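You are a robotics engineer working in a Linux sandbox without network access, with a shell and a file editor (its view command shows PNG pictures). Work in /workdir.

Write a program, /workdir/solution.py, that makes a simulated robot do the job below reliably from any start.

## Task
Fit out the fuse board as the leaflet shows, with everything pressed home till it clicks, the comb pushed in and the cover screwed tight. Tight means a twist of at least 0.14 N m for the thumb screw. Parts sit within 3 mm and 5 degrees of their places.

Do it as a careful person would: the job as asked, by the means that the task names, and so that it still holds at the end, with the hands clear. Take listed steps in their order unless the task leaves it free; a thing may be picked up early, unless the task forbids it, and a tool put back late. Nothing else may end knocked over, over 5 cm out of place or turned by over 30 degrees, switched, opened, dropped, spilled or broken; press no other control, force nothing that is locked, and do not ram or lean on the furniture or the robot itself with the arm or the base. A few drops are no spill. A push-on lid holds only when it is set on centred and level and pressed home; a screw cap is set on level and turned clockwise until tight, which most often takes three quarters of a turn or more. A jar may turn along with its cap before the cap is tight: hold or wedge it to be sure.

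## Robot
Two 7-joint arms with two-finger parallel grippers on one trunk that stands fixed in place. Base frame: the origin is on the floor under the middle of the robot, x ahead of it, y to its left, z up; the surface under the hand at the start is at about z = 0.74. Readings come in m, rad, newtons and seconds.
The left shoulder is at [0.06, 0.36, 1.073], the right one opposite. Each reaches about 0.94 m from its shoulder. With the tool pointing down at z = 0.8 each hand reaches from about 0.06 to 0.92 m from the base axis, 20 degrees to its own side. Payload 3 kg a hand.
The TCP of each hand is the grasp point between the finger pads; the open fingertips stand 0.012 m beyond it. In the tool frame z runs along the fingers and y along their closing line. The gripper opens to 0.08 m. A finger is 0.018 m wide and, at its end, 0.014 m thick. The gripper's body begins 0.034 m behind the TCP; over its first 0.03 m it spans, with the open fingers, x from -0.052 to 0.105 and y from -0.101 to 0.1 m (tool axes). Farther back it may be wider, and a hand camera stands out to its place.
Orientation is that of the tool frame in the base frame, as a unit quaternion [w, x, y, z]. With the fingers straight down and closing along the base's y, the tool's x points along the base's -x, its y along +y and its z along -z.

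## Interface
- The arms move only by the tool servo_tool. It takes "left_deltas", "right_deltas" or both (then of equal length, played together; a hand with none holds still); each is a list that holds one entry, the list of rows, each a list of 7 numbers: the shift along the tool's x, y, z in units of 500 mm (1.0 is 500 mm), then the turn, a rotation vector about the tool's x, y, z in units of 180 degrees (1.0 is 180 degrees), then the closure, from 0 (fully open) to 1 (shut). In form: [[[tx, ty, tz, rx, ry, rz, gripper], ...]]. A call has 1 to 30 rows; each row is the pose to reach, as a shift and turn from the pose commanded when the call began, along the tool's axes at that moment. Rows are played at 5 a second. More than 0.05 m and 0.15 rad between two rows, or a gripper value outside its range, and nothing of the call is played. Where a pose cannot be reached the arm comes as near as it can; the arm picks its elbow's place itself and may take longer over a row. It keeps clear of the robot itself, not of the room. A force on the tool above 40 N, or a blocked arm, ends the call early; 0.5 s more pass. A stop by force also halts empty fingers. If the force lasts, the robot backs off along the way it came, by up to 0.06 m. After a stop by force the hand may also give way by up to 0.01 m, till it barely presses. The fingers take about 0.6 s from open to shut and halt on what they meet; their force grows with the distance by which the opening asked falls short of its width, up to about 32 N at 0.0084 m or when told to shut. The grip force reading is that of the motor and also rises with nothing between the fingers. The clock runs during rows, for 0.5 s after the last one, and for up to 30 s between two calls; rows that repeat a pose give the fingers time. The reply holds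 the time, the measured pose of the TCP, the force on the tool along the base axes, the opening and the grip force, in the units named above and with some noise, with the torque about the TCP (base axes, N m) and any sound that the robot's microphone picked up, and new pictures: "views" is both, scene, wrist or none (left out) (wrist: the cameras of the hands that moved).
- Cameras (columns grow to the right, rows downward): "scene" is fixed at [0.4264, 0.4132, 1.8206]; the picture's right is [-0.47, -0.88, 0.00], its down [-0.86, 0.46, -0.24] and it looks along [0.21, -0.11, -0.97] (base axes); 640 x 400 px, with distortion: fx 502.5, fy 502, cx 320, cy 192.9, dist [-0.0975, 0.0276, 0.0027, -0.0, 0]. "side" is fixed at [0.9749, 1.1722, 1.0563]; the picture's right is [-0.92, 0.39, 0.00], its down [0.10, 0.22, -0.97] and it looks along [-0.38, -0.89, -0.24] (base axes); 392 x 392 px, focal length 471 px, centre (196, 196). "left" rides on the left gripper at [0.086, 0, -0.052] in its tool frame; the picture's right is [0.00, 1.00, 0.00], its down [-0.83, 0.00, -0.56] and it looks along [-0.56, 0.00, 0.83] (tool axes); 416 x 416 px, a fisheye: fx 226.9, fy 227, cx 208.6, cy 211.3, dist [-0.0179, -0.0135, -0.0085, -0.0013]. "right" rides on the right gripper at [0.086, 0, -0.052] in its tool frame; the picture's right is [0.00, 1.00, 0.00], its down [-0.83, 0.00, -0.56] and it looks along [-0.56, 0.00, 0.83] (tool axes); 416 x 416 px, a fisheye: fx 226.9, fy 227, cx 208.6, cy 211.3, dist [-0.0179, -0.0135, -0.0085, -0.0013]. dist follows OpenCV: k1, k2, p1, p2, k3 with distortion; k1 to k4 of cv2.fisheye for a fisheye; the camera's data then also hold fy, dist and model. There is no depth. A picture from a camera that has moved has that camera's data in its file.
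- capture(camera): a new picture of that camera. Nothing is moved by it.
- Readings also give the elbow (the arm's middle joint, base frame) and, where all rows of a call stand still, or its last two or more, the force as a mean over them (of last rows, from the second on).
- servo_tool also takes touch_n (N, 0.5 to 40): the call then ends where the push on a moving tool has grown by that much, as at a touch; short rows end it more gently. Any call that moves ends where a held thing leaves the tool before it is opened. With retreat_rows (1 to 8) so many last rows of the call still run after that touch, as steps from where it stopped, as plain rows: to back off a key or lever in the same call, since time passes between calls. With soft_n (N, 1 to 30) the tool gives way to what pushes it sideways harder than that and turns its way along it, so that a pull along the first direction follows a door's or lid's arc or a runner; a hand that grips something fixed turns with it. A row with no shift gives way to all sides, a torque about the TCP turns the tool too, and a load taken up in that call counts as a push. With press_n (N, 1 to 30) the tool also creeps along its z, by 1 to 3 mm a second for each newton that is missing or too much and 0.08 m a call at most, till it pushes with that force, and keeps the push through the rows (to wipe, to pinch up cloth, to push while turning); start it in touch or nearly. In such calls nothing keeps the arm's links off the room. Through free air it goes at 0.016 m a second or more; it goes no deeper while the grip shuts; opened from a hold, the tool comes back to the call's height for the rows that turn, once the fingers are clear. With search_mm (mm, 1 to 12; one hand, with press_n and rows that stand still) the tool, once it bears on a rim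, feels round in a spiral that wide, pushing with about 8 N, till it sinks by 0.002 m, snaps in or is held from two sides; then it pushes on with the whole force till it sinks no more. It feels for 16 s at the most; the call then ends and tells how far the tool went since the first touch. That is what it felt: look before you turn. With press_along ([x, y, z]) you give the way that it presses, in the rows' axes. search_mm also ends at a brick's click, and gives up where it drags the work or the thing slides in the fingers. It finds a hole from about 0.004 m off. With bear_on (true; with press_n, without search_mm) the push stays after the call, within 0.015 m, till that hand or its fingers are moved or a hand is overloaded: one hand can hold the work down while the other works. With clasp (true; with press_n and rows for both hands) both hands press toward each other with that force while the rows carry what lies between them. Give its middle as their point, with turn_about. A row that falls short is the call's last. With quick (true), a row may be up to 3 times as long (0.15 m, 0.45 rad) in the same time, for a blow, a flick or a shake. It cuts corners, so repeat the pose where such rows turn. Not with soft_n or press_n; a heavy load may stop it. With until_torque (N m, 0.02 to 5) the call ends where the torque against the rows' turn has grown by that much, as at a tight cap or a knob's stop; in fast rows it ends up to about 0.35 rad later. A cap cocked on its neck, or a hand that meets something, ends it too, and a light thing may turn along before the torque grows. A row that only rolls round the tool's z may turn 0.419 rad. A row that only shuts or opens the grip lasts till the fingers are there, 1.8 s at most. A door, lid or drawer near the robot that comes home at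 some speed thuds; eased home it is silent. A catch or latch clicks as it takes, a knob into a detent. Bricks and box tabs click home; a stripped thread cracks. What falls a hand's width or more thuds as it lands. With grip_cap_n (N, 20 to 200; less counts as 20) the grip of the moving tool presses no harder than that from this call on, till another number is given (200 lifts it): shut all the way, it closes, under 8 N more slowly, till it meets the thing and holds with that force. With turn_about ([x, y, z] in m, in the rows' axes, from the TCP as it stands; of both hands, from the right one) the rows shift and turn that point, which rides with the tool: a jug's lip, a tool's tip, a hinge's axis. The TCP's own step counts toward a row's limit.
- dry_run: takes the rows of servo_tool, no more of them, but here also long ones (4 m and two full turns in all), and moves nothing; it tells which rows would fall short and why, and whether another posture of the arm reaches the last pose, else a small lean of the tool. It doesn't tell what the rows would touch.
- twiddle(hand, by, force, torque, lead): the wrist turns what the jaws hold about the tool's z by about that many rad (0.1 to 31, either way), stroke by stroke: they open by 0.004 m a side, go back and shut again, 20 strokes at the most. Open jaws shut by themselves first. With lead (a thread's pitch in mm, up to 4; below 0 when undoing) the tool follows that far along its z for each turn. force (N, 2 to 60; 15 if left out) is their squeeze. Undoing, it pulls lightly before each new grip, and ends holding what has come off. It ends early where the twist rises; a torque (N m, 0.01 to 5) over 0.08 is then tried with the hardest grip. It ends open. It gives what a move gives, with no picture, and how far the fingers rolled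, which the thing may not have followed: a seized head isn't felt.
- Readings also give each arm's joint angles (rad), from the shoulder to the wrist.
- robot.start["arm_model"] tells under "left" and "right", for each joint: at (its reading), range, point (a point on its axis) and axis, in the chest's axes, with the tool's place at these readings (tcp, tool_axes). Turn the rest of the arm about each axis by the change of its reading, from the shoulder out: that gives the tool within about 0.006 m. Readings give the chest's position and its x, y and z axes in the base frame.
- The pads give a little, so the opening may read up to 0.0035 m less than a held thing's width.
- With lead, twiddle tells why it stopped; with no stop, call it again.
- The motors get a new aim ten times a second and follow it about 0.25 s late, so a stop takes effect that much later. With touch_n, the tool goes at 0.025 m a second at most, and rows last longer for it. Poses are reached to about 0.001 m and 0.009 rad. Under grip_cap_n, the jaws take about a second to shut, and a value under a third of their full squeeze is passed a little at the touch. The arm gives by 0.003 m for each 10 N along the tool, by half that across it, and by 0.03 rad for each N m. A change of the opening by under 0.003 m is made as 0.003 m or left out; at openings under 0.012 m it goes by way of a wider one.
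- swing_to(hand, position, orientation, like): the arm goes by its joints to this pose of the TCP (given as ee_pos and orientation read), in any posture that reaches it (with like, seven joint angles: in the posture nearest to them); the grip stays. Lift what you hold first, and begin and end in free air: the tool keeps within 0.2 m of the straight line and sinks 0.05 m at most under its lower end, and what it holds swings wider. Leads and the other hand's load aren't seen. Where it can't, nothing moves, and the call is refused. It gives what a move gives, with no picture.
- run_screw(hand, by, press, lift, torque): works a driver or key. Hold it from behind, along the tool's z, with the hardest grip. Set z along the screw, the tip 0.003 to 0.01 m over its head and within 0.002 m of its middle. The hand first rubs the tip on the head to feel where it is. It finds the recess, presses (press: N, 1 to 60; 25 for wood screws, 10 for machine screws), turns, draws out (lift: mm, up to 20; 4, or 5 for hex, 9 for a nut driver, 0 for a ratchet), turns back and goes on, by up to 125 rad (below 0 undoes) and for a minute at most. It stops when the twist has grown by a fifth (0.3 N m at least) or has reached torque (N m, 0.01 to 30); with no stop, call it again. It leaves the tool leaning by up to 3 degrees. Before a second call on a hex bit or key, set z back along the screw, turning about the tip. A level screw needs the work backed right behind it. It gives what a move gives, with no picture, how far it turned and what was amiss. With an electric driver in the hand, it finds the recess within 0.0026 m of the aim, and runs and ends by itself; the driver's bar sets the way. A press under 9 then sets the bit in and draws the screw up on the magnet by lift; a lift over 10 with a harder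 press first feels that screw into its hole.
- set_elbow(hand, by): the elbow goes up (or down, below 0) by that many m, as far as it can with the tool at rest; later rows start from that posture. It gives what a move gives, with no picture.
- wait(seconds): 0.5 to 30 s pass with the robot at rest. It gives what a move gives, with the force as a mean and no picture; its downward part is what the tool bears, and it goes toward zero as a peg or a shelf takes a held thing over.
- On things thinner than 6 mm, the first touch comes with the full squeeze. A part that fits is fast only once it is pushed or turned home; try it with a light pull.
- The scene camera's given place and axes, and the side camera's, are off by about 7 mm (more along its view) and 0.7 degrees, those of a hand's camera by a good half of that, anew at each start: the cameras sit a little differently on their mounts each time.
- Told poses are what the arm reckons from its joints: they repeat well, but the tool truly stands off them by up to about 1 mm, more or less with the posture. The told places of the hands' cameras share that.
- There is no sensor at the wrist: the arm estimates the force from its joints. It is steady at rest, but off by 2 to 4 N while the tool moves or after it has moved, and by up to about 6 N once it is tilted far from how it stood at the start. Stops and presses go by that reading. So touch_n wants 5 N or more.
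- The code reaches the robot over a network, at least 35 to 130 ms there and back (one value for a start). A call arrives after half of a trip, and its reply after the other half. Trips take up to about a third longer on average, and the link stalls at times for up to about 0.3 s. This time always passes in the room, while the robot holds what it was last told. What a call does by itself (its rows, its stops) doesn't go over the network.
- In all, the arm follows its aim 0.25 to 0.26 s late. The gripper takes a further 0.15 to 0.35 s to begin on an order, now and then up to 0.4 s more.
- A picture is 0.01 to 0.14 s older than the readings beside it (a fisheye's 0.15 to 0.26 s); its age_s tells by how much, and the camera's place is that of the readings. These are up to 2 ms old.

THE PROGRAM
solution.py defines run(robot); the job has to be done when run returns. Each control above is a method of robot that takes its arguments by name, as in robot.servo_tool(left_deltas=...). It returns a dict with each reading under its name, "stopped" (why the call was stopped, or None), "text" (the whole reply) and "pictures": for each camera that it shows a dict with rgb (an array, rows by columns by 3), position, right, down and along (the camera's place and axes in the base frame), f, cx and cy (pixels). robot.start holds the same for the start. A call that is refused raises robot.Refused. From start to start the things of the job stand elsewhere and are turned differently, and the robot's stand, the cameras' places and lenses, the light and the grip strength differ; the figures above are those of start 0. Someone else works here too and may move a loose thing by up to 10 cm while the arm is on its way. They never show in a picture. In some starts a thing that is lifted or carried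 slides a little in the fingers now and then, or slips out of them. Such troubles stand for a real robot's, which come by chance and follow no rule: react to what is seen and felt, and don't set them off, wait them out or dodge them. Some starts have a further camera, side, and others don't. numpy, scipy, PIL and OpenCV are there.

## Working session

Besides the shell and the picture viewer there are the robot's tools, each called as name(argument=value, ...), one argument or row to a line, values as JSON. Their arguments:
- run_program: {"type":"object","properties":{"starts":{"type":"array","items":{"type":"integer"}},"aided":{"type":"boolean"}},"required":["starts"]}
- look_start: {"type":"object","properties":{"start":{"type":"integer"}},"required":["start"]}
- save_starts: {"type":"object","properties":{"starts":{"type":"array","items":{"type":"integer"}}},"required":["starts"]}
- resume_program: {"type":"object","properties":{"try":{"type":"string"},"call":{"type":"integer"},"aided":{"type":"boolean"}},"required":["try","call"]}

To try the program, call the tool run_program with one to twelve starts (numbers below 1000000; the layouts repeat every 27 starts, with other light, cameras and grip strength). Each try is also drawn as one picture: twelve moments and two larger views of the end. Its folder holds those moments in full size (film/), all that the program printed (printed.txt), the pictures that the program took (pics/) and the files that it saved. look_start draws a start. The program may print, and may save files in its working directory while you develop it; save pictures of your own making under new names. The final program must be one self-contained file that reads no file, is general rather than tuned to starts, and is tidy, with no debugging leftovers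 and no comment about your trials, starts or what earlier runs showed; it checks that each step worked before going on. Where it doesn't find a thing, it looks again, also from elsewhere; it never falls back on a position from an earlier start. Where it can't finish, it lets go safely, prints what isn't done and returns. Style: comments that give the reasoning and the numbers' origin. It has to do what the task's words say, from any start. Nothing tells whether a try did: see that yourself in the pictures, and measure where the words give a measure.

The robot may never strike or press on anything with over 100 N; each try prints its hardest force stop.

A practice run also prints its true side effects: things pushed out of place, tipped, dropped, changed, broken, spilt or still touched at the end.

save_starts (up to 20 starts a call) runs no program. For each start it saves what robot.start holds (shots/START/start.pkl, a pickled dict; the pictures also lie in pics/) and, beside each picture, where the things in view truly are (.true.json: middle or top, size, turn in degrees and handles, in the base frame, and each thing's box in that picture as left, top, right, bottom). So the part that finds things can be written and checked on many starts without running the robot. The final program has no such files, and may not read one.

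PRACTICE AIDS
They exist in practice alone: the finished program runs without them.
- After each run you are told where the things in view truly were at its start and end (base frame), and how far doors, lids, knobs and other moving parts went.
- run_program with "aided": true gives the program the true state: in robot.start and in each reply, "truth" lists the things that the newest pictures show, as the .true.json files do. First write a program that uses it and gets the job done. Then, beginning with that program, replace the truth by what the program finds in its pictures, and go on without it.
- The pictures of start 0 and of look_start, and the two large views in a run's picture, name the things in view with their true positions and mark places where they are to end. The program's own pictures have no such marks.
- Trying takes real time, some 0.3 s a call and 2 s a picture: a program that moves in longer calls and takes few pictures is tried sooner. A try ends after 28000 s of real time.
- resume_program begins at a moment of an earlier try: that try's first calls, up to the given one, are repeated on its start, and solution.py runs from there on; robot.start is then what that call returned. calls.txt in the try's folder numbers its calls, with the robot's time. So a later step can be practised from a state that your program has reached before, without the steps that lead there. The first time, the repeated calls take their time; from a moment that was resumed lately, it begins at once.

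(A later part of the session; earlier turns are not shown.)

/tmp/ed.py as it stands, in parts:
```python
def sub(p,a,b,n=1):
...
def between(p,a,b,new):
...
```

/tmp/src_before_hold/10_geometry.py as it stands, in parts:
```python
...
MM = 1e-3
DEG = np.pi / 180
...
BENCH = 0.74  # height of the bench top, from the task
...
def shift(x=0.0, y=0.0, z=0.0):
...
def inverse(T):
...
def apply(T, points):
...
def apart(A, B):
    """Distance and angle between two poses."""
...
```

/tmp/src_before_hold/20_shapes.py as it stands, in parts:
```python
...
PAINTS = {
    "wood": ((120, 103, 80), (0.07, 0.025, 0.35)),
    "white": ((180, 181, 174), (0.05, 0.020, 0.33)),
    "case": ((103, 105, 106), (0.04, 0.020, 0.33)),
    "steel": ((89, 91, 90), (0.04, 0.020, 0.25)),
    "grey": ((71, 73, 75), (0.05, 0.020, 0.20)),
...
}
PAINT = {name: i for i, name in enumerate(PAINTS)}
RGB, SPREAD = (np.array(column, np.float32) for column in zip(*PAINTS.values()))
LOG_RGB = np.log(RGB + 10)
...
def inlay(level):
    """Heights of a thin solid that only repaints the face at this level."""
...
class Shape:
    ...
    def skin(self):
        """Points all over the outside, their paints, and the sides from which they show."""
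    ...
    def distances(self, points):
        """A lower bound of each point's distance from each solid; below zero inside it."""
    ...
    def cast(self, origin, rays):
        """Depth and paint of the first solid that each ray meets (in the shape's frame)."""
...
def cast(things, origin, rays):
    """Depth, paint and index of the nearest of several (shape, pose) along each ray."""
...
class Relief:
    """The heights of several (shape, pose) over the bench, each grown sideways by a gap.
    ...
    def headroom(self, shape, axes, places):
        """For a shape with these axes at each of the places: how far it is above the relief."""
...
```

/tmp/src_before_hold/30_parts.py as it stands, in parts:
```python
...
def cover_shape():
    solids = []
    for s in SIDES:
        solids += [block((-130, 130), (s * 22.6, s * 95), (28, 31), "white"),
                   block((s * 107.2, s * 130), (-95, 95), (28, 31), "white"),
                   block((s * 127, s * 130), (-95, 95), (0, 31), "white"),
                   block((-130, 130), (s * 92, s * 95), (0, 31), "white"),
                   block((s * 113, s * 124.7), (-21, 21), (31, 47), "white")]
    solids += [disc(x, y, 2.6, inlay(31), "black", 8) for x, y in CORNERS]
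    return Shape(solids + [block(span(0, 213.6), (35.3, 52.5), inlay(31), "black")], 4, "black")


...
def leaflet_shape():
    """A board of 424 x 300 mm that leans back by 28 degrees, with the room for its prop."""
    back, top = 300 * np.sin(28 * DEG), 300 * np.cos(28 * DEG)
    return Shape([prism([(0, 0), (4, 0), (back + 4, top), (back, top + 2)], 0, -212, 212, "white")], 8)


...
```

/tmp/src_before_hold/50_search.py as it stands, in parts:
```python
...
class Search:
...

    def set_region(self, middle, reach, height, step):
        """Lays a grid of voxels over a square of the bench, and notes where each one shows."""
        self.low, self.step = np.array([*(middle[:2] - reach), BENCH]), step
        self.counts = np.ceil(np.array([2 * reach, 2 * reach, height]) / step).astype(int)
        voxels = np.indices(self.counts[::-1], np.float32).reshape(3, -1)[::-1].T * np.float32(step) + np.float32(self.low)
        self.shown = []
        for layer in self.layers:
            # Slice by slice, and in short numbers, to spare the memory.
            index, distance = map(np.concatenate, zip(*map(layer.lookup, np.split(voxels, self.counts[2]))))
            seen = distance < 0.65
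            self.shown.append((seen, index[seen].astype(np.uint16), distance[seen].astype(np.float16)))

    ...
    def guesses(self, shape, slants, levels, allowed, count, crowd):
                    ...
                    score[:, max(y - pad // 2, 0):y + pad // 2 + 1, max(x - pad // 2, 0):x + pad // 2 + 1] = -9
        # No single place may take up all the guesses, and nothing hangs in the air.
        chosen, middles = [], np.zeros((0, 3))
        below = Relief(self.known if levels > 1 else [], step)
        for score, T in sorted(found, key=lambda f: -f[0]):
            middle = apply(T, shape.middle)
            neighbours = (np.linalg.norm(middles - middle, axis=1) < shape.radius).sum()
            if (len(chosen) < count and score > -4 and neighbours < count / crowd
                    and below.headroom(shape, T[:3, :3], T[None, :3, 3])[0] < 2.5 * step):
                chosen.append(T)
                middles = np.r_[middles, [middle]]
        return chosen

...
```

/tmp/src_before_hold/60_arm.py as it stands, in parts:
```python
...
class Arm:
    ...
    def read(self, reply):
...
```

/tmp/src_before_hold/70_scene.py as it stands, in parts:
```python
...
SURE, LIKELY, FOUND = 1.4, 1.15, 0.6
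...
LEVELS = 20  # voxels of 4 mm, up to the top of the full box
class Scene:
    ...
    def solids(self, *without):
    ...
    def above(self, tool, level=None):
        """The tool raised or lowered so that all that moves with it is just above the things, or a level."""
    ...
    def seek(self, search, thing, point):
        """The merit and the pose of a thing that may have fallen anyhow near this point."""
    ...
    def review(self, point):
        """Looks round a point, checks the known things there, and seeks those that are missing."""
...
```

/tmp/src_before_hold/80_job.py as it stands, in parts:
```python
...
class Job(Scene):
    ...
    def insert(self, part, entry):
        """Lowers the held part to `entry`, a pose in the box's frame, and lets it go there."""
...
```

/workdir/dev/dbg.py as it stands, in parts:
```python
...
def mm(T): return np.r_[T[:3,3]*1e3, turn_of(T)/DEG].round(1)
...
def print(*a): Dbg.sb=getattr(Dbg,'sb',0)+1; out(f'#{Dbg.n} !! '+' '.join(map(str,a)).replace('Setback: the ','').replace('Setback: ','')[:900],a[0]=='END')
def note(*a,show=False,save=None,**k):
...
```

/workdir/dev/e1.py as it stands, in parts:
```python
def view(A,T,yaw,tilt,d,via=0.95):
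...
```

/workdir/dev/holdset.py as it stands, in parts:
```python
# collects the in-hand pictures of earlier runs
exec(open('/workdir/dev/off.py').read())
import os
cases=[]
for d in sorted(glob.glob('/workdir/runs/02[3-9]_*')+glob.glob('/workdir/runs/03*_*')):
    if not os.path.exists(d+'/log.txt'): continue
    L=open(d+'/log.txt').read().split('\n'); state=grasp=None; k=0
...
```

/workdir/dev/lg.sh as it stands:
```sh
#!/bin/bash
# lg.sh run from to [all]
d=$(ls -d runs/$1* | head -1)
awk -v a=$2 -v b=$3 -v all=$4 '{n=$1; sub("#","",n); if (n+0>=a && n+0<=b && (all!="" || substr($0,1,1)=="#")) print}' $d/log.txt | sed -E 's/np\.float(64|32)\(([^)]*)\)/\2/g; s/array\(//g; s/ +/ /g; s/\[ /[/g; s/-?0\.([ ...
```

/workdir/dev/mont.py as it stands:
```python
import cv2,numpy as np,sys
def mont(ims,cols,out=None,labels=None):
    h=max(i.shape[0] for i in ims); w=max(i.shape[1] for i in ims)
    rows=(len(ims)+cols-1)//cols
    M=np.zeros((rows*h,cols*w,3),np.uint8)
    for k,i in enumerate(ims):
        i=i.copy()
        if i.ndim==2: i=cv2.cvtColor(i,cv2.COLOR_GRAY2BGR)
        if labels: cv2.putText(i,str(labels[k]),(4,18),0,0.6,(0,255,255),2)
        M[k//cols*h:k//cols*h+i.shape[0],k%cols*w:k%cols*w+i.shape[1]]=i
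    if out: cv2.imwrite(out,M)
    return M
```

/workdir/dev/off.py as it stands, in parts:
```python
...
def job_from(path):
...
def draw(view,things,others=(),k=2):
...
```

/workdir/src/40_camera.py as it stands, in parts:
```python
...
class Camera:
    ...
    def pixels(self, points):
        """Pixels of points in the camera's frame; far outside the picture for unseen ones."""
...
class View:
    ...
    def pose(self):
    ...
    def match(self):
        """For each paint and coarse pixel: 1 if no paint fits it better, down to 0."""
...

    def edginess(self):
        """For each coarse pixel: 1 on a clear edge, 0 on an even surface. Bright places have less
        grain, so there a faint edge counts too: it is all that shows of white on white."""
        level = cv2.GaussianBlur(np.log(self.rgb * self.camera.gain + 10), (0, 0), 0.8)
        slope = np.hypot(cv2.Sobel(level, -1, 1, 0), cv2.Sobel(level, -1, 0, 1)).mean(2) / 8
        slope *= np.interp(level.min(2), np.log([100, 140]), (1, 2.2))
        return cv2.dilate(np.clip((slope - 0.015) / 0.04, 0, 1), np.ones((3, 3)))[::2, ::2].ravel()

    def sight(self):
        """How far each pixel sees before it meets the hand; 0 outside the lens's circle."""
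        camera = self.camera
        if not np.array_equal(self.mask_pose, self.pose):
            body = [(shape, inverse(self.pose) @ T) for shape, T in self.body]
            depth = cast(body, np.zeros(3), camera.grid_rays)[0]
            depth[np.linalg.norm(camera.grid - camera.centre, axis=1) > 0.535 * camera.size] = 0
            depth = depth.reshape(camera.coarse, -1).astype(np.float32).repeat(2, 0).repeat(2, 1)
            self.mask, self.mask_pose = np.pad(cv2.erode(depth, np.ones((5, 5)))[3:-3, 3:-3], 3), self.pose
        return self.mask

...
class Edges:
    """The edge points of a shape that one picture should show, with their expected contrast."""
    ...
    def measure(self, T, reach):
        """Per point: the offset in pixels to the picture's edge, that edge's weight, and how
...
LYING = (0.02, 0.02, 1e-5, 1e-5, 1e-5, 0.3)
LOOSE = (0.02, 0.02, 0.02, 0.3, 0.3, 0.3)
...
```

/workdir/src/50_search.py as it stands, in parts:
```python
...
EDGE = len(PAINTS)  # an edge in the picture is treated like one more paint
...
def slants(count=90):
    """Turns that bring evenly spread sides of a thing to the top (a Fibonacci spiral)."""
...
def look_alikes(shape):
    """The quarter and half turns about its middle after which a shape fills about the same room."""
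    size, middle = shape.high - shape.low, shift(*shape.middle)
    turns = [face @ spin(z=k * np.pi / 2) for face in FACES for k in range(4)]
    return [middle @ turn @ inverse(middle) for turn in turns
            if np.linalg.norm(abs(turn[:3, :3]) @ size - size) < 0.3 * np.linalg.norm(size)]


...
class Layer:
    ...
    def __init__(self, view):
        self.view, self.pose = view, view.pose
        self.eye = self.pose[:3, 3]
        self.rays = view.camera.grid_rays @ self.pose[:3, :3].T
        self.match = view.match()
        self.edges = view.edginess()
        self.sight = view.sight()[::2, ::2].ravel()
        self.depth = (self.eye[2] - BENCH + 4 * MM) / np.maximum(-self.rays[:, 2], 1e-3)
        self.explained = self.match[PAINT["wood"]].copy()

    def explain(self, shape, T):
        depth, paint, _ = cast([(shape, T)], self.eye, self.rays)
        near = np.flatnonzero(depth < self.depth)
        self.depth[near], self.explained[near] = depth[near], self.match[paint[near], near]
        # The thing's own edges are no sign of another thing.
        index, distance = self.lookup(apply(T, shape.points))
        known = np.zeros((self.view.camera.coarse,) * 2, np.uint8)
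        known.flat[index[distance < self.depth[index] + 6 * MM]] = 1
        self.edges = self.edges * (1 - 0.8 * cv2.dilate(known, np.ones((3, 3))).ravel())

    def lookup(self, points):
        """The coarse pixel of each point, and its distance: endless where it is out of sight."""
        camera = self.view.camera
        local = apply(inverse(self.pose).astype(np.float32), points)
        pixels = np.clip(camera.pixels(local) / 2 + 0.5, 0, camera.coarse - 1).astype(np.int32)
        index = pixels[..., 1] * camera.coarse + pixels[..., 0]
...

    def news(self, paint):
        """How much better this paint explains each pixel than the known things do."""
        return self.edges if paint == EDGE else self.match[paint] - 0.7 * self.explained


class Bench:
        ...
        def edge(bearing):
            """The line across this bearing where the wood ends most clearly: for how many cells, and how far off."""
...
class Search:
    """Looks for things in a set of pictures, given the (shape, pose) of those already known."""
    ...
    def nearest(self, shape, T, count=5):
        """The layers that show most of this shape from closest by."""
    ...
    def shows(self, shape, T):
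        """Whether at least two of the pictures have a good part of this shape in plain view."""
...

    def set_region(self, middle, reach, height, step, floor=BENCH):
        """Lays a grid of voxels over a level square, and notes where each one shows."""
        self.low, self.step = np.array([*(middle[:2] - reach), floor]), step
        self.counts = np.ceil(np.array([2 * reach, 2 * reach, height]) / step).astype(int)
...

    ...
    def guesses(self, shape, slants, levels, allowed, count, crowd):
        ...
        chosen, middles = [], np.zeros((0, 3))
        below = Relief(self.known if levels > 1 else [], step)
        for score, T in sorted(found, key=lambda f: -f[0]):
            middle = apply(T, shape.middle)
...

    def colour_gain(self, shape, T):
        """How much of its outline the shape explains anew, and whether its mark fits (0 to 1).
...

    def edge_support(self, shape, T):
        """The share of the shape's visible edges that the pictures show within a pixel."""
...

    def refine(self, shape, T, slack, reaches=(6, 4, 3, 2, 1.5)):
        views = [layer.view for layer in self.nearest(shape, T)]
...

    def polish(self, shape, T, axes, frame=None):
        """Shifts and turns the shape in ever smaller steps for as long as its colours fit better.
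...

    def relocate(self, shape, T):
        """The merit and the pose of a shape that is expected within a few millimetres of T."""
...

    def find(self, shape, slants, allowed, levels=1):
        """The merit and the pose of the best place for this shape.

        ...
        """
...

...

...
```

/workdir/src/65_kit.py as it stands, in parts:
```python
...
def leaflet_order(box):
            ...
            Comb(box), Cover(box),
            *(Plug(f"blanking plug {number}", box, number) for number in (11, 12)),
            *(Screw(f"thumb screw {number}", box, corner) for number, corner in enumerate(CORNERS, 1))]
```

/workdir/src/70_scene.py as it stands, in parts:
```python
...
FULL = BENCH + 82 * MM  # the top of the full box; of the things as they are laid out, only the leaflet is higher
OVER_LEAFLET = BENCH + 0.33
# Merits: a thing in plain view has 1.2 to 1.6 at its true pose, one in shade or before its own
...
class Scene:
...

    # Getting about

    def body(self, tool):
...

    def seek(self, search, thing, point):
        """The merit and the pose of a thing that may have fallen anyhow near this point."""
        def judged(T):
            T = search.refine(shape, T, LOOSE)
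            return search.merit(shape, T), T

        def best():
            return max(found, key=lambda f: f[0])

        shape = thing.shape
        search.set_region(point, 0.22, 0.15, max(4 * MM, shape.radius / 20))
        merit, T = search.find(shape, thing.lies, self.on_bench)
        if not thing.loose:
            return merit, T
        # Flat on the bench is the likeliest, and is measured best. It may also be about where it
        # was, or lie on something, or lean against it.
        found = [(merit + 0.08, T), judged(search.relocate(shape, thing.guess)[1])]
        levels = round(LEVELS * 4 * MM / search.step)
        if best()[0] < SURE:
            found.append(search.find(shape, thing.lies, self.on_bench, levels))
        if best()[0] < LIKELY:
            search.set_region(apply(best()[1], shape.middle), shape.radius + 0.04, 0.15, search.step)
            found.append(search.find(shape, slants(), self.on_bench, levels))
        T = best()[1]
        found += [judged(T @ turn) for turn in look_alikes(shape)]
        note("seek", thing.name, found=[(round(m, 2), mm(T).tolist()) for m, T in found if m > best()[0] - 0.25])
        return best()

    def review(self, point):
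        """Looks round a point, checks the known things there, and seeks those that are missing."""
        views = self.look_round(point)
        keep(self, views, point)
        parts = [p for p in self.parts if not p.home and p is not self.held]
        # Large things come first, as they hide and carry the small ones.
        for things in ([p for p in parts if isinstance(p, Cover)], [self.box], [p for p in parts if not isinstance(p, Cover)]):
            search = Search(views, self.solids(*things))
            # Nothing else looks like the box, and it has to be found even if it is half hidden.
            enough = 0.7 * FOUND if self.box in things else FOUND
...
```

View /tmp/v.png

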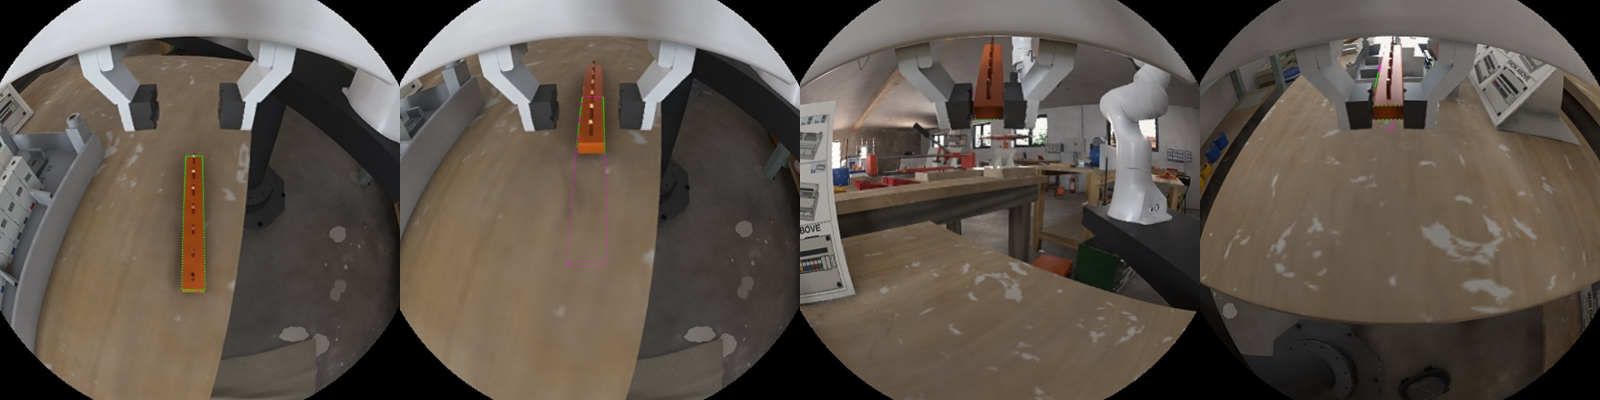

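```bash
cd /workdir; cp /tmp/src_before_hold/50_search.py /tmp/src_before_hold/40_camera.py src/; cat > /tmp/e2.py <<'E'
exec(open('/tmp/ed.py').read())
p='/workdir/src/20_shapes.py'
sub(p,'''PAINT = {name: i for i, name in enumerate(PAINTS)}
''','''# These two carry print, so they may show any colour and any edge.
PAINTS.update(paper=PAINTS["white"], label=PAINTS["black"])
PAINT = {name: i for i, name in enumerate(PAINTS)}
PRINTED = PAINT["paper"], PAINT["label"]
''')
p='/workdir/src/30_parts.py'
sub(p,'inlay(31), "black")], 4, "black")','inlay(31), "label")], 4, "label")')
sub(p,'-212, 212, "white")','-212, 212, "paper")')
p='/workdir/src/40_camera.py'
between(p,'    def edginess(self):','    def sight(self):','''    def edginess(self):
        """For each coarse pixel: 1 on a clear edge, 0 on an even surface. Bright places have less
        grain, so there a faint edge counts too: it is all that shows of white on white."""
        level = cv2.GaussianBlur(np.log(self.rgb * self.camera.gain + 10), (0, 0), 0.8)
        slope = np.hypot(cv2.Sobel(level, -1, 1, 0), cv2.Sobel(level, -1, 0, 1)).mean(2) / 8
        slope *= np.interp(level.min(2), np.log([100, 140]), (1, 2.2))
        return cv2.dilate(np.clip((slope - 0.015) / 0.04, 0, 1), np.ones((3, 3)))[::2, ::2].ravel()

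''')
p='/workdir/src/50_search.py'
sub(p,'''    """The quarter and half turns about its middle after which a shape fills about the same room."""
    size, middle = shape.high - shape.low, shift(*shape.middle)''','''    """The quarter and half turns about its bulk after which a shape fills about the same room."""
    size, middle = shape.high - shape.low, shift(*shape.skin[0].mean(0))''')
sub(p,'''        self.edges = view.edginess()
''','''        self.edges, self.fresh = view.edginess(), np.ones(len(self.rays))
''')
between(p,'        self.depth[near], self.explained[near] =','    def lookup(self','''        printed = np.isin(paint[near], PRINTED)
        self.depth[near], self.explained[near] = depth[near], np.maximum(self.match[paint[near], near], printed)
        # The thing's own edges and print are no sign of another thing.
        index, distance = self.lookup(apply(T, shape.points))
        known = np.zeros((self.view.camera.coarse,) * 2, np.uint8)
        known.flat[np.r_[near[printed], index[distance < self.depth[index] + 6 * MM]]] = 1
        self.fresh[cv2.dilate(known, np.ones((3, 3))).ravel() > 0] = 0.2

''')
sub(p,"return self.edges if paint == EDGE","return self.edges * self.fresh if paint == EDGE")
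sub(p,'''    def set_region(self, middle, reach, height, step):
        """Lays a grid of voxels over a square of the bench, and notes where each one shows."""
        self.low, self.step = np.array([*(middle[:2] - reach), BENCH]), step''','''    def set_region(self, middle, reach, height, step, floor=BENCH):
        """Lays a grid of voxels over a level square, and notes where each one shows."""
        self.low, self.step = np.array([*(middle[:2] - reach), floor]), step''')
sub(p,'''        below = Relief(self.known if levels > 1 else [], step)
''','''        below = Relief(self.known, step) if levels > 1 else None
''')
sub(p,"and below.headroom(shape, T[:3, :3], T[None, :3, 3])[0] < 2.5 * step):","and (not below or below.headroom(shape, T[:3, :3], T[None, :3, 3])[0] < 2.5 * step)):")
between(p,'    def edge_support(self','    def refine(self','''    def edge_marks(self, shape, T):
        """For each visible edge point: how well a picture shows it, and whether that is news (both 0 to 1)."""
        marks = [np.zeros((2, 0))]
        for layer in self.nearest(shape, T):
            edges = Edges(layer.view, shape, T, self.known)
            if len(edges.points):
                offset, weight, _ = edges.measure(T, 2)
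                marks.append([weight * np.exp(-offset ** 2), layer.fresh[layer.lookup(apply(T, edges.points))[0]]])
        return np.concatenate(marks, 1)

    def edge_support(self, shape, T):
        """The share of the shape's visible edges that the pictures show within a pixel."""
        shown = self.edge_marks(shape, T)[0]
        return shown.sum() / (len(shown) + 5)

    def gap(self, shape, T):
        """How far the shape hangs above the bench and the known things; below zero, how deep it is in them."""
        points = apply(T, shape.points)
        gaps = [points[:, 2].min() - BENCH]
        for other, X in self.known:
            gaps += [other.distances(apply(inverse(X), points)).min(), shape.distances(apply(inverse(T) @ X, other.skin[0])).min()]
        return min(gaps)

''')
sub(p,'''    def relocate(self''','''    def worths(self, shape, poses):
        """For comparing poses: the two factors of each one's merit. As a share, the edges' support would
        favour a pose that hides its edges. Here each point counts by how far it beats chance, 0.3."""
        marks = [self.edge_marks(shape, T) for T in poses]
        evidence = np.array([(shown - 0.3) @ fresh for shown, fresh in marks]) / (max(m.shape[1] for m in marks) + 5)
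        gains, marked = np.transpose([self.colour_gain(shape, T) for T in poses])
        return gains + 0.3 + evidence, marked

    def relocate(self''')
between(p,'    def find(self, shape',None,'''    def find(self, shape, slants, allowed, levels=1, count=4):
        """The merit and the pose of the best place for this shape, of so many guesses that are fitted.

        With one level it lies on the region's floor; with more, it may be up to that many voxels above.
        """
        guesses = self.guesses(shape, slants, levels, allowed, 40 * min(levels, 3), 4 if levels == 1 else 2)
        guesses.sort(key=lambda T: -np.prod(self.colour_gain(shape, T)))
        slack, axes = (LYING, [0, 1, 5]) if levels == 1 else (LOOSE, [0, 1, 2, 3, 4, 5])

        def fitted(poses):
            return [T for T in (self.refine(shape, T, slack) for T in poses) if allowed(apply(T, shape.middle))]

        found = [pose()] + fitted(guesses[:count])
        if max(self.merit(shape, T) for T in found) < 1:
            # In doubt, the first guesses get a better fit, and the best one of each other place its chance.
            middles = np.array([apply(T, shape.middle) for T in guesses])
            elsewhere = [T for k, T in enumerate(guesses)
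                         if k >= count and np.linalg.norm(middles[:k] - middles[k], axis=1).min() > shape.radius]
            found += fitted([self.polish(shape, T, axes) for T in guesses[:2]] + elsewhere[:4])
        T = found[np.prod(self.worths(shape, found), 0).argmax()]
        return self.merit(shape, T), T
''')

p='/workdir/src/70_scene.py'
between(p,'    def seek(self','    def review(self','''    def seek(self, search, thing, point):
        """The merit and the pose of a thing that may have fallen anyhow near this point."""
        def best():
            worths = np.prod(search.worths(shape, found), 0)
            # What is at rest neither hangs in the air nor is sunk into something.
            worths -= np.clip([(abs(search.gap(shape, T)) / MM - 2.5) / 25 for T in found], 0, 0.3)
            worths[0] += 0.08
            note("worths", found=[(round(m, 2), mm(T).tolist()) for m, T in zip(worths, found) if m > worths.max() - 0.25])
            return worths.max(), found[worths.argmax()]

        def on_cover(points):
            local = abs(apply(inverse(self.box.pose), points)[..., :2])
            return (local < self.box.shape.high[:2]).all(-1) & (local[..., 1] > 28 * MM)

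        shape, step = thing.shape, max(4 * MM, thing.shape.radius / 20)
        search.set_region(point, 0.22, 0.15, step)
        merit, T = search.find(shape, thing.lies, self.on_bench)
        if not thing.loose:
            return merit, T
        # Flat on the bench is the likeliest, and is measured best. It may also be about where it
        # was, or lie on something, or lean against it.
        found = [T, search.refine(shape, search.relocate(shape, thing.guess)[1], LOOSE)]
        levels = round(LEVELS * 4 * MM / step)
        if best()[0] < SURE:
            found.append(search.find(shape, thing.lies, self.on_bench, levels, 12)[1])
        if best()[0] < LIKELY and self.is_covered() and self.box.pose is not None:
            search.set_region(self.box.middle(), 0.16, 0.06, 2.5 * MM, BENCH + COVER_TOP)
            found.append(search.find(shape, thing.lies, on_cover, 1, 40)[1])
        if best()[0] < LIKELY:
            search.set_region(apply(best()[1], shape.middle), shape.radius + 0.04, 0.15, step)
            found.append(search.find(shape, slants(), self.on_bench, levels, 12)[1])
        T = best()[1]
        found += [search.refine(shape, T @ turn, LOOSE, (9, 6, 4, 3, 2, 1.5)) for turn in look_alikes(shape)]
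        note("seek", thing.name, found=[(round(best()[0], 2), mm(best()[1]).tolist())])
        return best()

''')
sub(p,'''    # Getting about
''','''    def is_covered(self):
        return any(p.home for p in self.parts if isinstance(p, Cover))

    # Getting about
''')
sub(p,"OVER_LEAFLET = BENCH","COVER_TOP = 64.5 * MM  # above the bench, once the cover is on\nOVER_LEAFLET = BENCH")
E
python /tmp/e2.py; cat > dev/reg.py <<'E'
# regression of seek on saved reviews: reg.py half [filter]
exec(open('/workdir/dev/off.py').read())
import os
fs=[]
for d in sorted(glob.glob('/workdir/runs/02[4-9]_*')+glob.glob('/workdir/runs/03*_*')):
    if not os.path.exists(d+'/log.txt'): continue
    L=open(d+'/log.txt').read().split('\n'); seen=collections.Counter()
    for i,l in enumerate(L):
        m=re.match(r'#(\d+) seek (.*) found=(.*)',l)
        if not m or not os.path.exists(f:=f'{d}/review_{int(m[1]):04d}.pkl'): continue
        seen[m[2]]+=1
        if seen[m[2]]>2: continue
        try: old=max(eval(m[3]),key=lambda x:x[0])
        except Exception: continue
        fs.append((f,m[2],old))
if len(sys.argv)>2: fs=[x for x in fs if re.search(sys.argv[2],x[0]+' '+x[1])]
os.makedirs('/tmp/reg',exist_ok=True)
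for f,name,(om,ov) in fs[int(sys.argv[1])::2]:
    try: job,V,st=job_from(f)
    except Exception as e: print(f,'ERR',e); continue
    thing=[p for p in (job.box,*job.parts) if p.name==name][0]
    if np.ndim(thing.guess)!=2 and thing.pose is None: continue
    job.look_round=lambda point:V; res={}; seek=job.seek
    def spy(search,t,point):
        r=seek(search,t,point); res[t.name]=r+(search,); return r
    job.seek=spy; t0=time.time(); job.review(st['point'])
    if name not in res: continue
    m,T,search=res[name]; O=pose(np.array(ov[:3])*MM,np.array(ov[3:])*DEG)
    d=np.linalg.norm(apply(T,thing.shape.middle)-apply(O,thing.shape.middle))*1e3
    if isinstance(thing,Screw): a=np.arccos(np.clip(T[:3,2]@O[:3,2],-1,1))/DEG
    else: a=min(apart(T@tw,O)[1] for tw in getattr(thing,'twins',[np.eye(4)]))/DEG
    id=f.split('/')[-2].replace('_start','_')+':'+f[-7:-4]
    print('same' if d<3 and a<8 else 'DIFF',id,name.replace('blanking ','').replace('thumb ','')[:12],f'old {om:.2f} new {m:.2f} d{d:.0f} a{a:.0f} t{time.time()-t0:.0f}',flush=True)
    ims=[]
    for L in (Search(V).nearest(thing.shape,T) or Search(V).layers)[:2]:
        v=L.view; k=min(3,0.075/thing.shape.radius*1.2); n=int(416*k)
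        im=draw(v,[(thing.shape,T)],job.solids(thing),k); c=n-(v.camera.pixels(apply(inverse(v.pose)@T,thing.shape.middle[None]))[0]*k).astype(int).clip(100,n-100)
        ims.append(im[c[1]-100:c[1]+100,c[0]-100:c[0]+100])
    mont(ims,2,f'/tmp/reg/{id}.png')
E
export OMP_NUM_THREADS=1 OPENBLAS_NUM_THREADS=1; (timeout 560 python dev/reg.py 0 > /tmp/o0 2>&1 & timeout 560 python dev/reg.py 1 > /tmp/o1 2>&1; wait); cat /tmp/o0 /tmp/o1 | grep -v ^same | sort | cut -c6-; cat /tmp/o0 /tmp/o1 | grep ^same | awk '{print $(NF-3)}' | sort -n | tr '\n' ' '
```

```text
024_10:386 cover old 1.18 new 1.18 d0 a180 t9
024_10:523 cover old 1.19 new 1.19 d0 a180 t16
024_15:233 yellow break old 0.64 new 0.29 d428 a72 t12
024_20:046 neutral bar old 0.98 new 0.84 d8 a1 t10
024_20:071 plug 11 old 1.09 new 1.08 d0 a92 t7
024_21:052 neutral bar old 1.25 new 1.43 d6 a82 t5
024_21:065 neutral bar old 1.20 new 1.38 d6 a84 t5
024_22:320 cover old 1.03 new 0.70 d0 a180 t15
027_9:127 grey breaker old 0.54 new 0.15 d35 a168 t15
028_4:163 green breake old 1.11 new 1.03 d0 a180 t34
028_4:163 grey breaker old 0.94 new 0.92 d0 a180 t33
028_4:163 main switch old 1.08 new 1.06 d3 a176 t33
029_11:397 plug 11 old 0.77 new 0.89 d264 a167 t13
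029_11:427 plug 12 old 1.13 new 0.61 d162 a149 t11
029_11:436 plug 12 old 0.74 new 0.84 d243 a118 t14
029_13:295 comb old 1.63 new 1.32 d12 a180 t9
029_13:330 comb old 1.37 new 1.19 d10 a148 t8
029_13:494 cover old 1.12 new 0.79 d0 a180 t13
029_17:288 comb old 1.26 new 1.23 d9 a127 t8
029_17:303 comb old 1.30 new 1.20 d10 a128 t13
029_17:484 plug 11 old 0.87 new 0.87 d224 a91 t11
029_17:519 plug 12 old 0.68 new 0.81 d247 a172 t12
029_17:530 plug 12 old 0.71 new 0.79 d221 a97 t12
0.60 0.66 0.73 0.83 0.88 0.93 0.95 0.97 1.03 1.03 1.04 1.06 1.07 1.10 1.12 1.14 1.15 1.15 1.16 1.17 1.18 1.20 1.21 1.22 1.22 1.22 1.23 1.24 1.25 1.26 1.27 1.28 1.28 1.29 1.30 1.30 1.30 1.30 1.30 1.31 1.31 1.31 1.32 1.32 1.33 1.33 1.33 1.33 1.34 1.35 1.35 1.37 1.37 1.37 1.38 1.38 1.38 1.38 1.38 1.38 1.39 1.42 1.43 1.44 1.44 1.44 1.45 1.46 1.48 1.49 1.50 1.50 1.51 1.52 1.53 1.53 1.54 1.54 1.55 1.55 1.55 1.56 1.56 1.58 1.58 1.60 1.60 1.60 1.61 1.61 1.62 1.63 1.64 1.64 1.64 1.66 1.67 1.67 1.69 1.69 1.70 1.72 1.75 
```

```bash
cd /workdir; cat > dev/regv.py <<'E'
import sys,cv2; sys.path.insert(0,'/workdir/dev'); from mont import mont
ids=sys.argv[1:]
mont([cv2.imread(f'/tmp/reg/{i}.png') for i in ids],4,'/tmp/v.png',ids)
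E
python dev/regv.py 024_10:386 024_22:320 029_13:494 024_20:046 024_20:071 024_21:052 028_4:163 029_11:397 029_11:436 029_13:295 029_13:330 029_17:288 029_17:303 029_17:484 029_2:285 029_2:294; grep -h "029_2:" /tmp/o0 /tmp/o1; wc -l /tmp/o0 /tmp/o1; tail -qn1 /tmp/o0 /tmp/o1; W=260 dev/lg.sh 024_start22 320 320 | grep seek;  W=260 dev/lg.sh 028_start4 163 163 | grep seek | head -1
```

```text
  64 /tmp/o0
  62 /tmp/o1
 126 total
DIFF 029_17:530 plug 12 old 0.71 new 0.79 d221 a97 t12
DIFF 029_17:519 plug 12 old 0.68 new 0.81 d247 a172 t12
#320 seek cover found=[(0.48, [856.3, 382.4, 740.0, 0.0, -0.0, -143.8]), (0.12, [838.0, 379.2, 835.9, -0.3, 0.2, -138.0]), (0.89, [839.8, 383.0, 780.0, -20.4, -4.3, -145.8]), (1.03, [853.6, 392.3, 811.1, 44.8, -155.5, 7.6]), (1.03, [853.6, 392.3, 810.9, 44.8, 
#163 seek main switch found=[(1.05, [462.3, -24.7, 757.6, 19.4, -88.5, 19.4]), (1.08, [460.7, -25.7, 761.7, 119.6, 24.6, -102.6]), (0.84, [463.2, -24.8, 760.4, 92.4, 19.6, -130.1]), (1.07, [460.4, -25.5, 761.4, 119.5, 24.4, -101.4]), (1.07, [460.4, -25.5, 761.[ WARN:0@0.030] global loadsave.cpp:275 findDecoder imread_('/tmp/reg/029_2:285.png'): can't open/read file: check file path/integrity
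[ WARN:0@0.030] global loadsave.cpp:275 findDecoder imread_('/tmp/reg/029_2:294.png'): can't open/read file: check file path/integrity
Traceback (most recent call last):
  File "/workdir/dev/regv.py", line 3, in <module>
    mont([cv2.imread(f'/tmp/reg/{i}.png') for i in ids],4,'/tmp/v.png',ids)
    ~~~~^^^^^^^^^^^^^^^^^^^^^^^^^^^^^^^^^^^^^^^^^^^^^^^^^^^^^^^^^^^^^^^^^^^
  File "/workdir/dev/mont.py", line 3, in mont
    h=max(i.shape[0] for i in ims); w=max(i.shape[1] for i in ims)
  File "/workdir/dev/mont.py", line 3, in <genexpr>
    h=max(i.shape[0] for i in ims); w=max(i.shape[1] for i in ims)
          ^^^^^^^
AttributeError: 'NoneType' object has no attribute 'shape'
```

View /tmp/v.png

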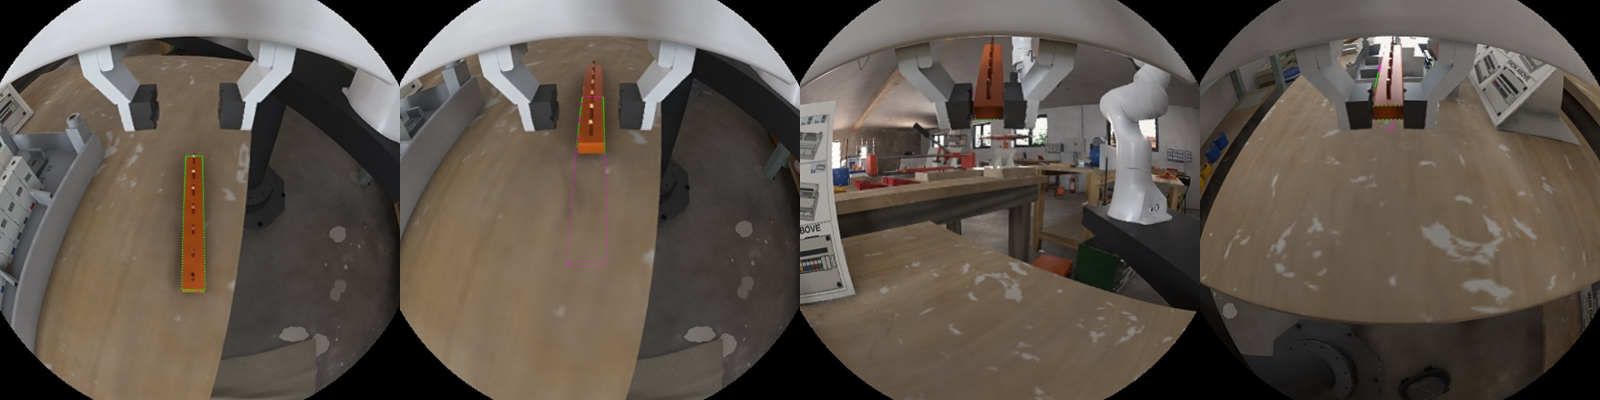

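```bash
cd /workdir; export OMP_NUM_THREADS=1 OPENBLAS_NUM_THREADS=1; (timeout 560 python dev/reg.py 0 029_start2 > /tmp/o2 2>&1 & timeout 560 python dev/reg.py 1 029_start2 > /tmp/o3 2>&1; wait); cat /tmp/o2 /tmp/o3; python dev/regv.py 024_10:386 024_22:320 029_13:494 024_20:046 024_20:071 024_21:052 028_4:163 029_11:397 029_11:436 029_13:295 029_13:330 029_17:288 029_17:303 029_17:484 029_2:285 029_2:294
```

```text
same 029_2:285 comb old 1.49 new 1.18 d0 a0 t9
same 029_25:195 blue breaker old 1.34 new 1.22 d0 a0 t7
same 029_25:356 cover old 1.63 new 1.59 d0 a0 t6
same 029_2:294 comb old 1.53 new 1.21 d0 a3 t10
same 029_25:302 comb old 1.60 new 1.58 d0 a0 t3
same 029_25:403 cover old 1.49 new 1.32 d0 a0 t10
```

View /tmp/v.png

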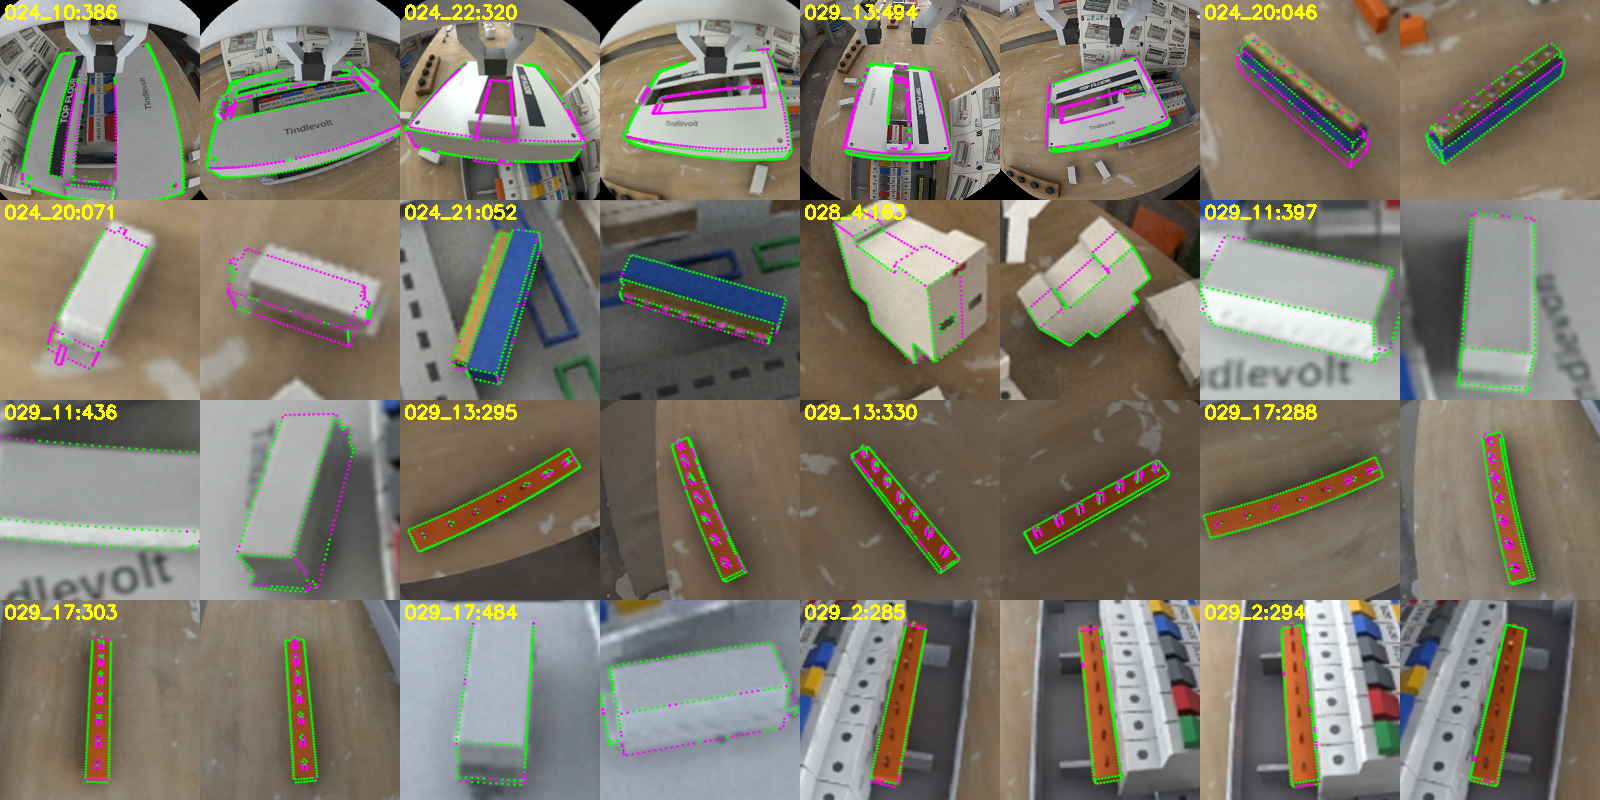

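```bash
cd /workdir; cat > /tmp/c1.py <<'E'
exec(open('/workdir/dev/off.py').read())
def clutter(search,shape,T):
    busy=[np.zeros(3)]
    for L in search.nearest(shape,T):
        depth=cast([(shape,T)],L.eye,L.rays)[0]; n=L.view.camera.coarse
        inside=(depth<np.minimum(L.sight,L.depth+2*MM))
        index,distance=L.lookup(apply(T,shape.points)); own=np.zeros((n,n),np.uint8); own.flat[index[distance<depth[index]+2*MM]]=1
        inside=cv2.erode(inside.reshape(n,n).astype(np.uint8),np.ones((3,3)))>cv2.dilate(own,np.ones((3,3)))
        busy.append(L.edges[inside.ravel()])
    return np.concatenate(busy).mean(),len(np.concatenate(busy))
for f,name in (('029_start2/review_0285','comb'),('029_start13/review_0295','comb'),('029_start17/review_0288','comb'),('029_start25/review_0302','comb'),('024_start22/review_0320','cover'),('029_start13/review_0494','cover')):
    job,V,st=job_from(f'runs/{f}.pkl'); thing=[p for p in job.parts if p.name==name][0]; shape=thing.shape
    job.look_round=lambda point:V; res={}; seek=job.seek
    def spy(search,t,point):
        r=seek(search,t,point)
        if t is thing:
            P=[search.refine(shape,r[1]@turn,LOOSE,(9,6,4,3,2,1.5)) for turn in look_alikes(shape)]
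            W,M=search.worths(shape,P); seen=set()
            for T,w,m in zip(P,W,M):
                key=tuple(np.round(T[2,1:3]*3)) if name=='comb' else tuple(np.round(np.r_[T[2,2],T[0,0]]))
                if key in seen: continue
                seen.add(key); e=search.edge_marks(shape,T)
                print(f[4:],'up',(T[2,:3]).round(1),f'w{w:.2f} m{m:.2f} gain{search.colour_gain(shape,T)[0]:.2f} s{e[0].mean():.2f} n{e.shape[1]} gap{search.gap(shape,T)*1e3:.0f} clutter%.2f/%d'%clutter(search,shape,T))
        return r
    job.seek=spy; job.review(st['point'])
E
python /tmp/c1.py
```

```text
start2/review_0285 up [-0.  -1.  -0.2] w1.19 m1.00 gain0.80 s0.70 n549 gap-3 clutter0.75/754
start2/review_0285 up [ 0.   1.  -0.2] w1.01 m1.00 gain0.66 s0.44 n1057 gap-3 clutter0.51/180
start2/review_0285 up [-0.   1.   0.1] w1.06 m1.00 gain0.68 s0.48 n962 gap-2 clutter0.54/223
start2/review_0285 up [ 0.  -1.   0.2] w1.19 m1.00 gain0.80 s0.69 n548 gap-3 clutter0.75/753
start2/review_0285 up [-0.  -0.1  1. ] w0.76 m1.00 gain0.52 s0.27 n895 gap-4 clutter0.81/97
start2/review_0285 up [-0.   0.3  0.9] w0.97 m1.00 gain0.67 s0.30 n803 gap-5 clutter0.60/135
start2/review_0285 up [ 0.   0.3 -0.9] w0.97 m1.00 gain0.67 s0.30 n799 gap-5 clutter0.59/132
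start2/review_0285 up [ 0.  -0.1 -1. ] w0.76 m1.00 gain0.52 s0.27 n894 gap-4 clutter0.81/96
start13/review_0295 up [-0.  1. -0.] w1.32 m1.00 gain0.71 s0.62 n988 gap1 clutter0.19/136
start13/review_0295 up [ 0. -1. -0.] w1.43 m1.00 gain0.78 s0.85 n655 gap-11 clutter0.70/515
start13/review_0295 up [-0.  -0.4 -0.9] w1.03 m1.00 gain0.64 s0.41 n855 gap-1 clutter0.78/97
start13/review_0295 up [-0.   0.2 -1. ] w0.92 m1.00 gain0.60 s0.32 n1026 gap-8 clutter0.73/28
start13/review_0295 up [0.  0.3 1. ] w0.93 m1.00 gain0.60 s0.32 n1027 gap-7 clutter0.76/25
start13/review_0295 up [ 0.  -0.4  0.9] w1.03 m1.00 gain0.64 s0.40 n853 gap-1 clutter0.80/92
start17/review_0288 up [0.  1.  0.1] w1.22 m1.00 gain0.67 s0.59 n923 gap0 clutter0.23/147
start17/review_0288 up [-0. -1.  0.] w1.37 m1.00 gain0.77 s0.86 n577 gap-10 clutter0.71/531
start17/review_0288 up [ 0.   0.5 -0.8] w1.04 m1.00 gain0.65 s0.39 n1049 gap-5 clutter0.43/48
start17/review_0288 up [-0.  -0.5 -0.9] w1.07 m1.00 gain0.64 s0.49 n784 gap-2 clutter0.82/178
start17/review_0288 up [ 0.  -0.5  0.9] w1.08 m1.00 gain0.64 s0.49 n784 gap-2 clutter0.82/182
start17/review_0288 up [-0.   0.6  0.8] w1.03 m1.00 gain0.65 s0.39 n1061 gap-4 clutter0.39/55
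start25/review_0302 up [-0.  0. -1.] w1.51 m1.00 gain0.81 s0.72 n976 gap-1 clutter0.41/74
start25/review_0302 up [-0. -0.  1.] w1.01 m1.00 gain0.55 s0.46 n1021 gap-0 clutter0.48/77
start25/review_0302 up [-0.  -0.8  0.5] w0.82 m1.00 gain0.48 s0.35 n770 gap-5 clutter0.67/450
start25/review_0302 up [-0.  1.  0.] w0.79 m1.00 gain0.51 s0.28 n993 gap2 clutter0.74/219
start25/review_0302 up [ 0.  -1.  -0.3] w0.98 m1.00 gain0.60 s0.43 n676 gap-7 clutter0.76/641
start22/review_0320 up [-0.3  0.  -0.9] w1.00 m1.00 gain0.66 s0.37 n2024 gap-14 clutter0.25/23570
start22/review_0320 up [ 0.3  0.  -0.9] w1.00 m1.00 gain0.66 s0.37 n2025 gap-14 clutter0.25/23578
start22/review_0320 up [-0.3  0.   0.9] w0.32 m0.02 gain0.14 s0.16 n2589 gap-16 clutter0.32/21059
start22/review_0320 up [ 0.3 -0.   0.9] w0.36 m0.30 gain0.21 s0.13 n2583 gap-18 clutter0.27/21251
start13/review_0494 up [ 0.3  0.1 -1. ] w1.05 m1.00 gain0.67 s0.45 n2289 gap-9 clutter0.34/12409
start13/review_0494 up [-0.3 -0.1 -1. ] w1.05 m1.00 gain0.67 s0.45 n2289 gap-9 clutter0.34/12406
start13/review_0494 up [ 0.3 -0.1  1. ] w1.23 m0.40 gain0.65 s0.68 n3077 gap-2 clutter0.15/10959
start13/review_0494 up [-0.2  0.1  1. ] w1.06 m0.02 gain0.54 s0.59 n3071 gap-2 clutter0.28/10865
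```

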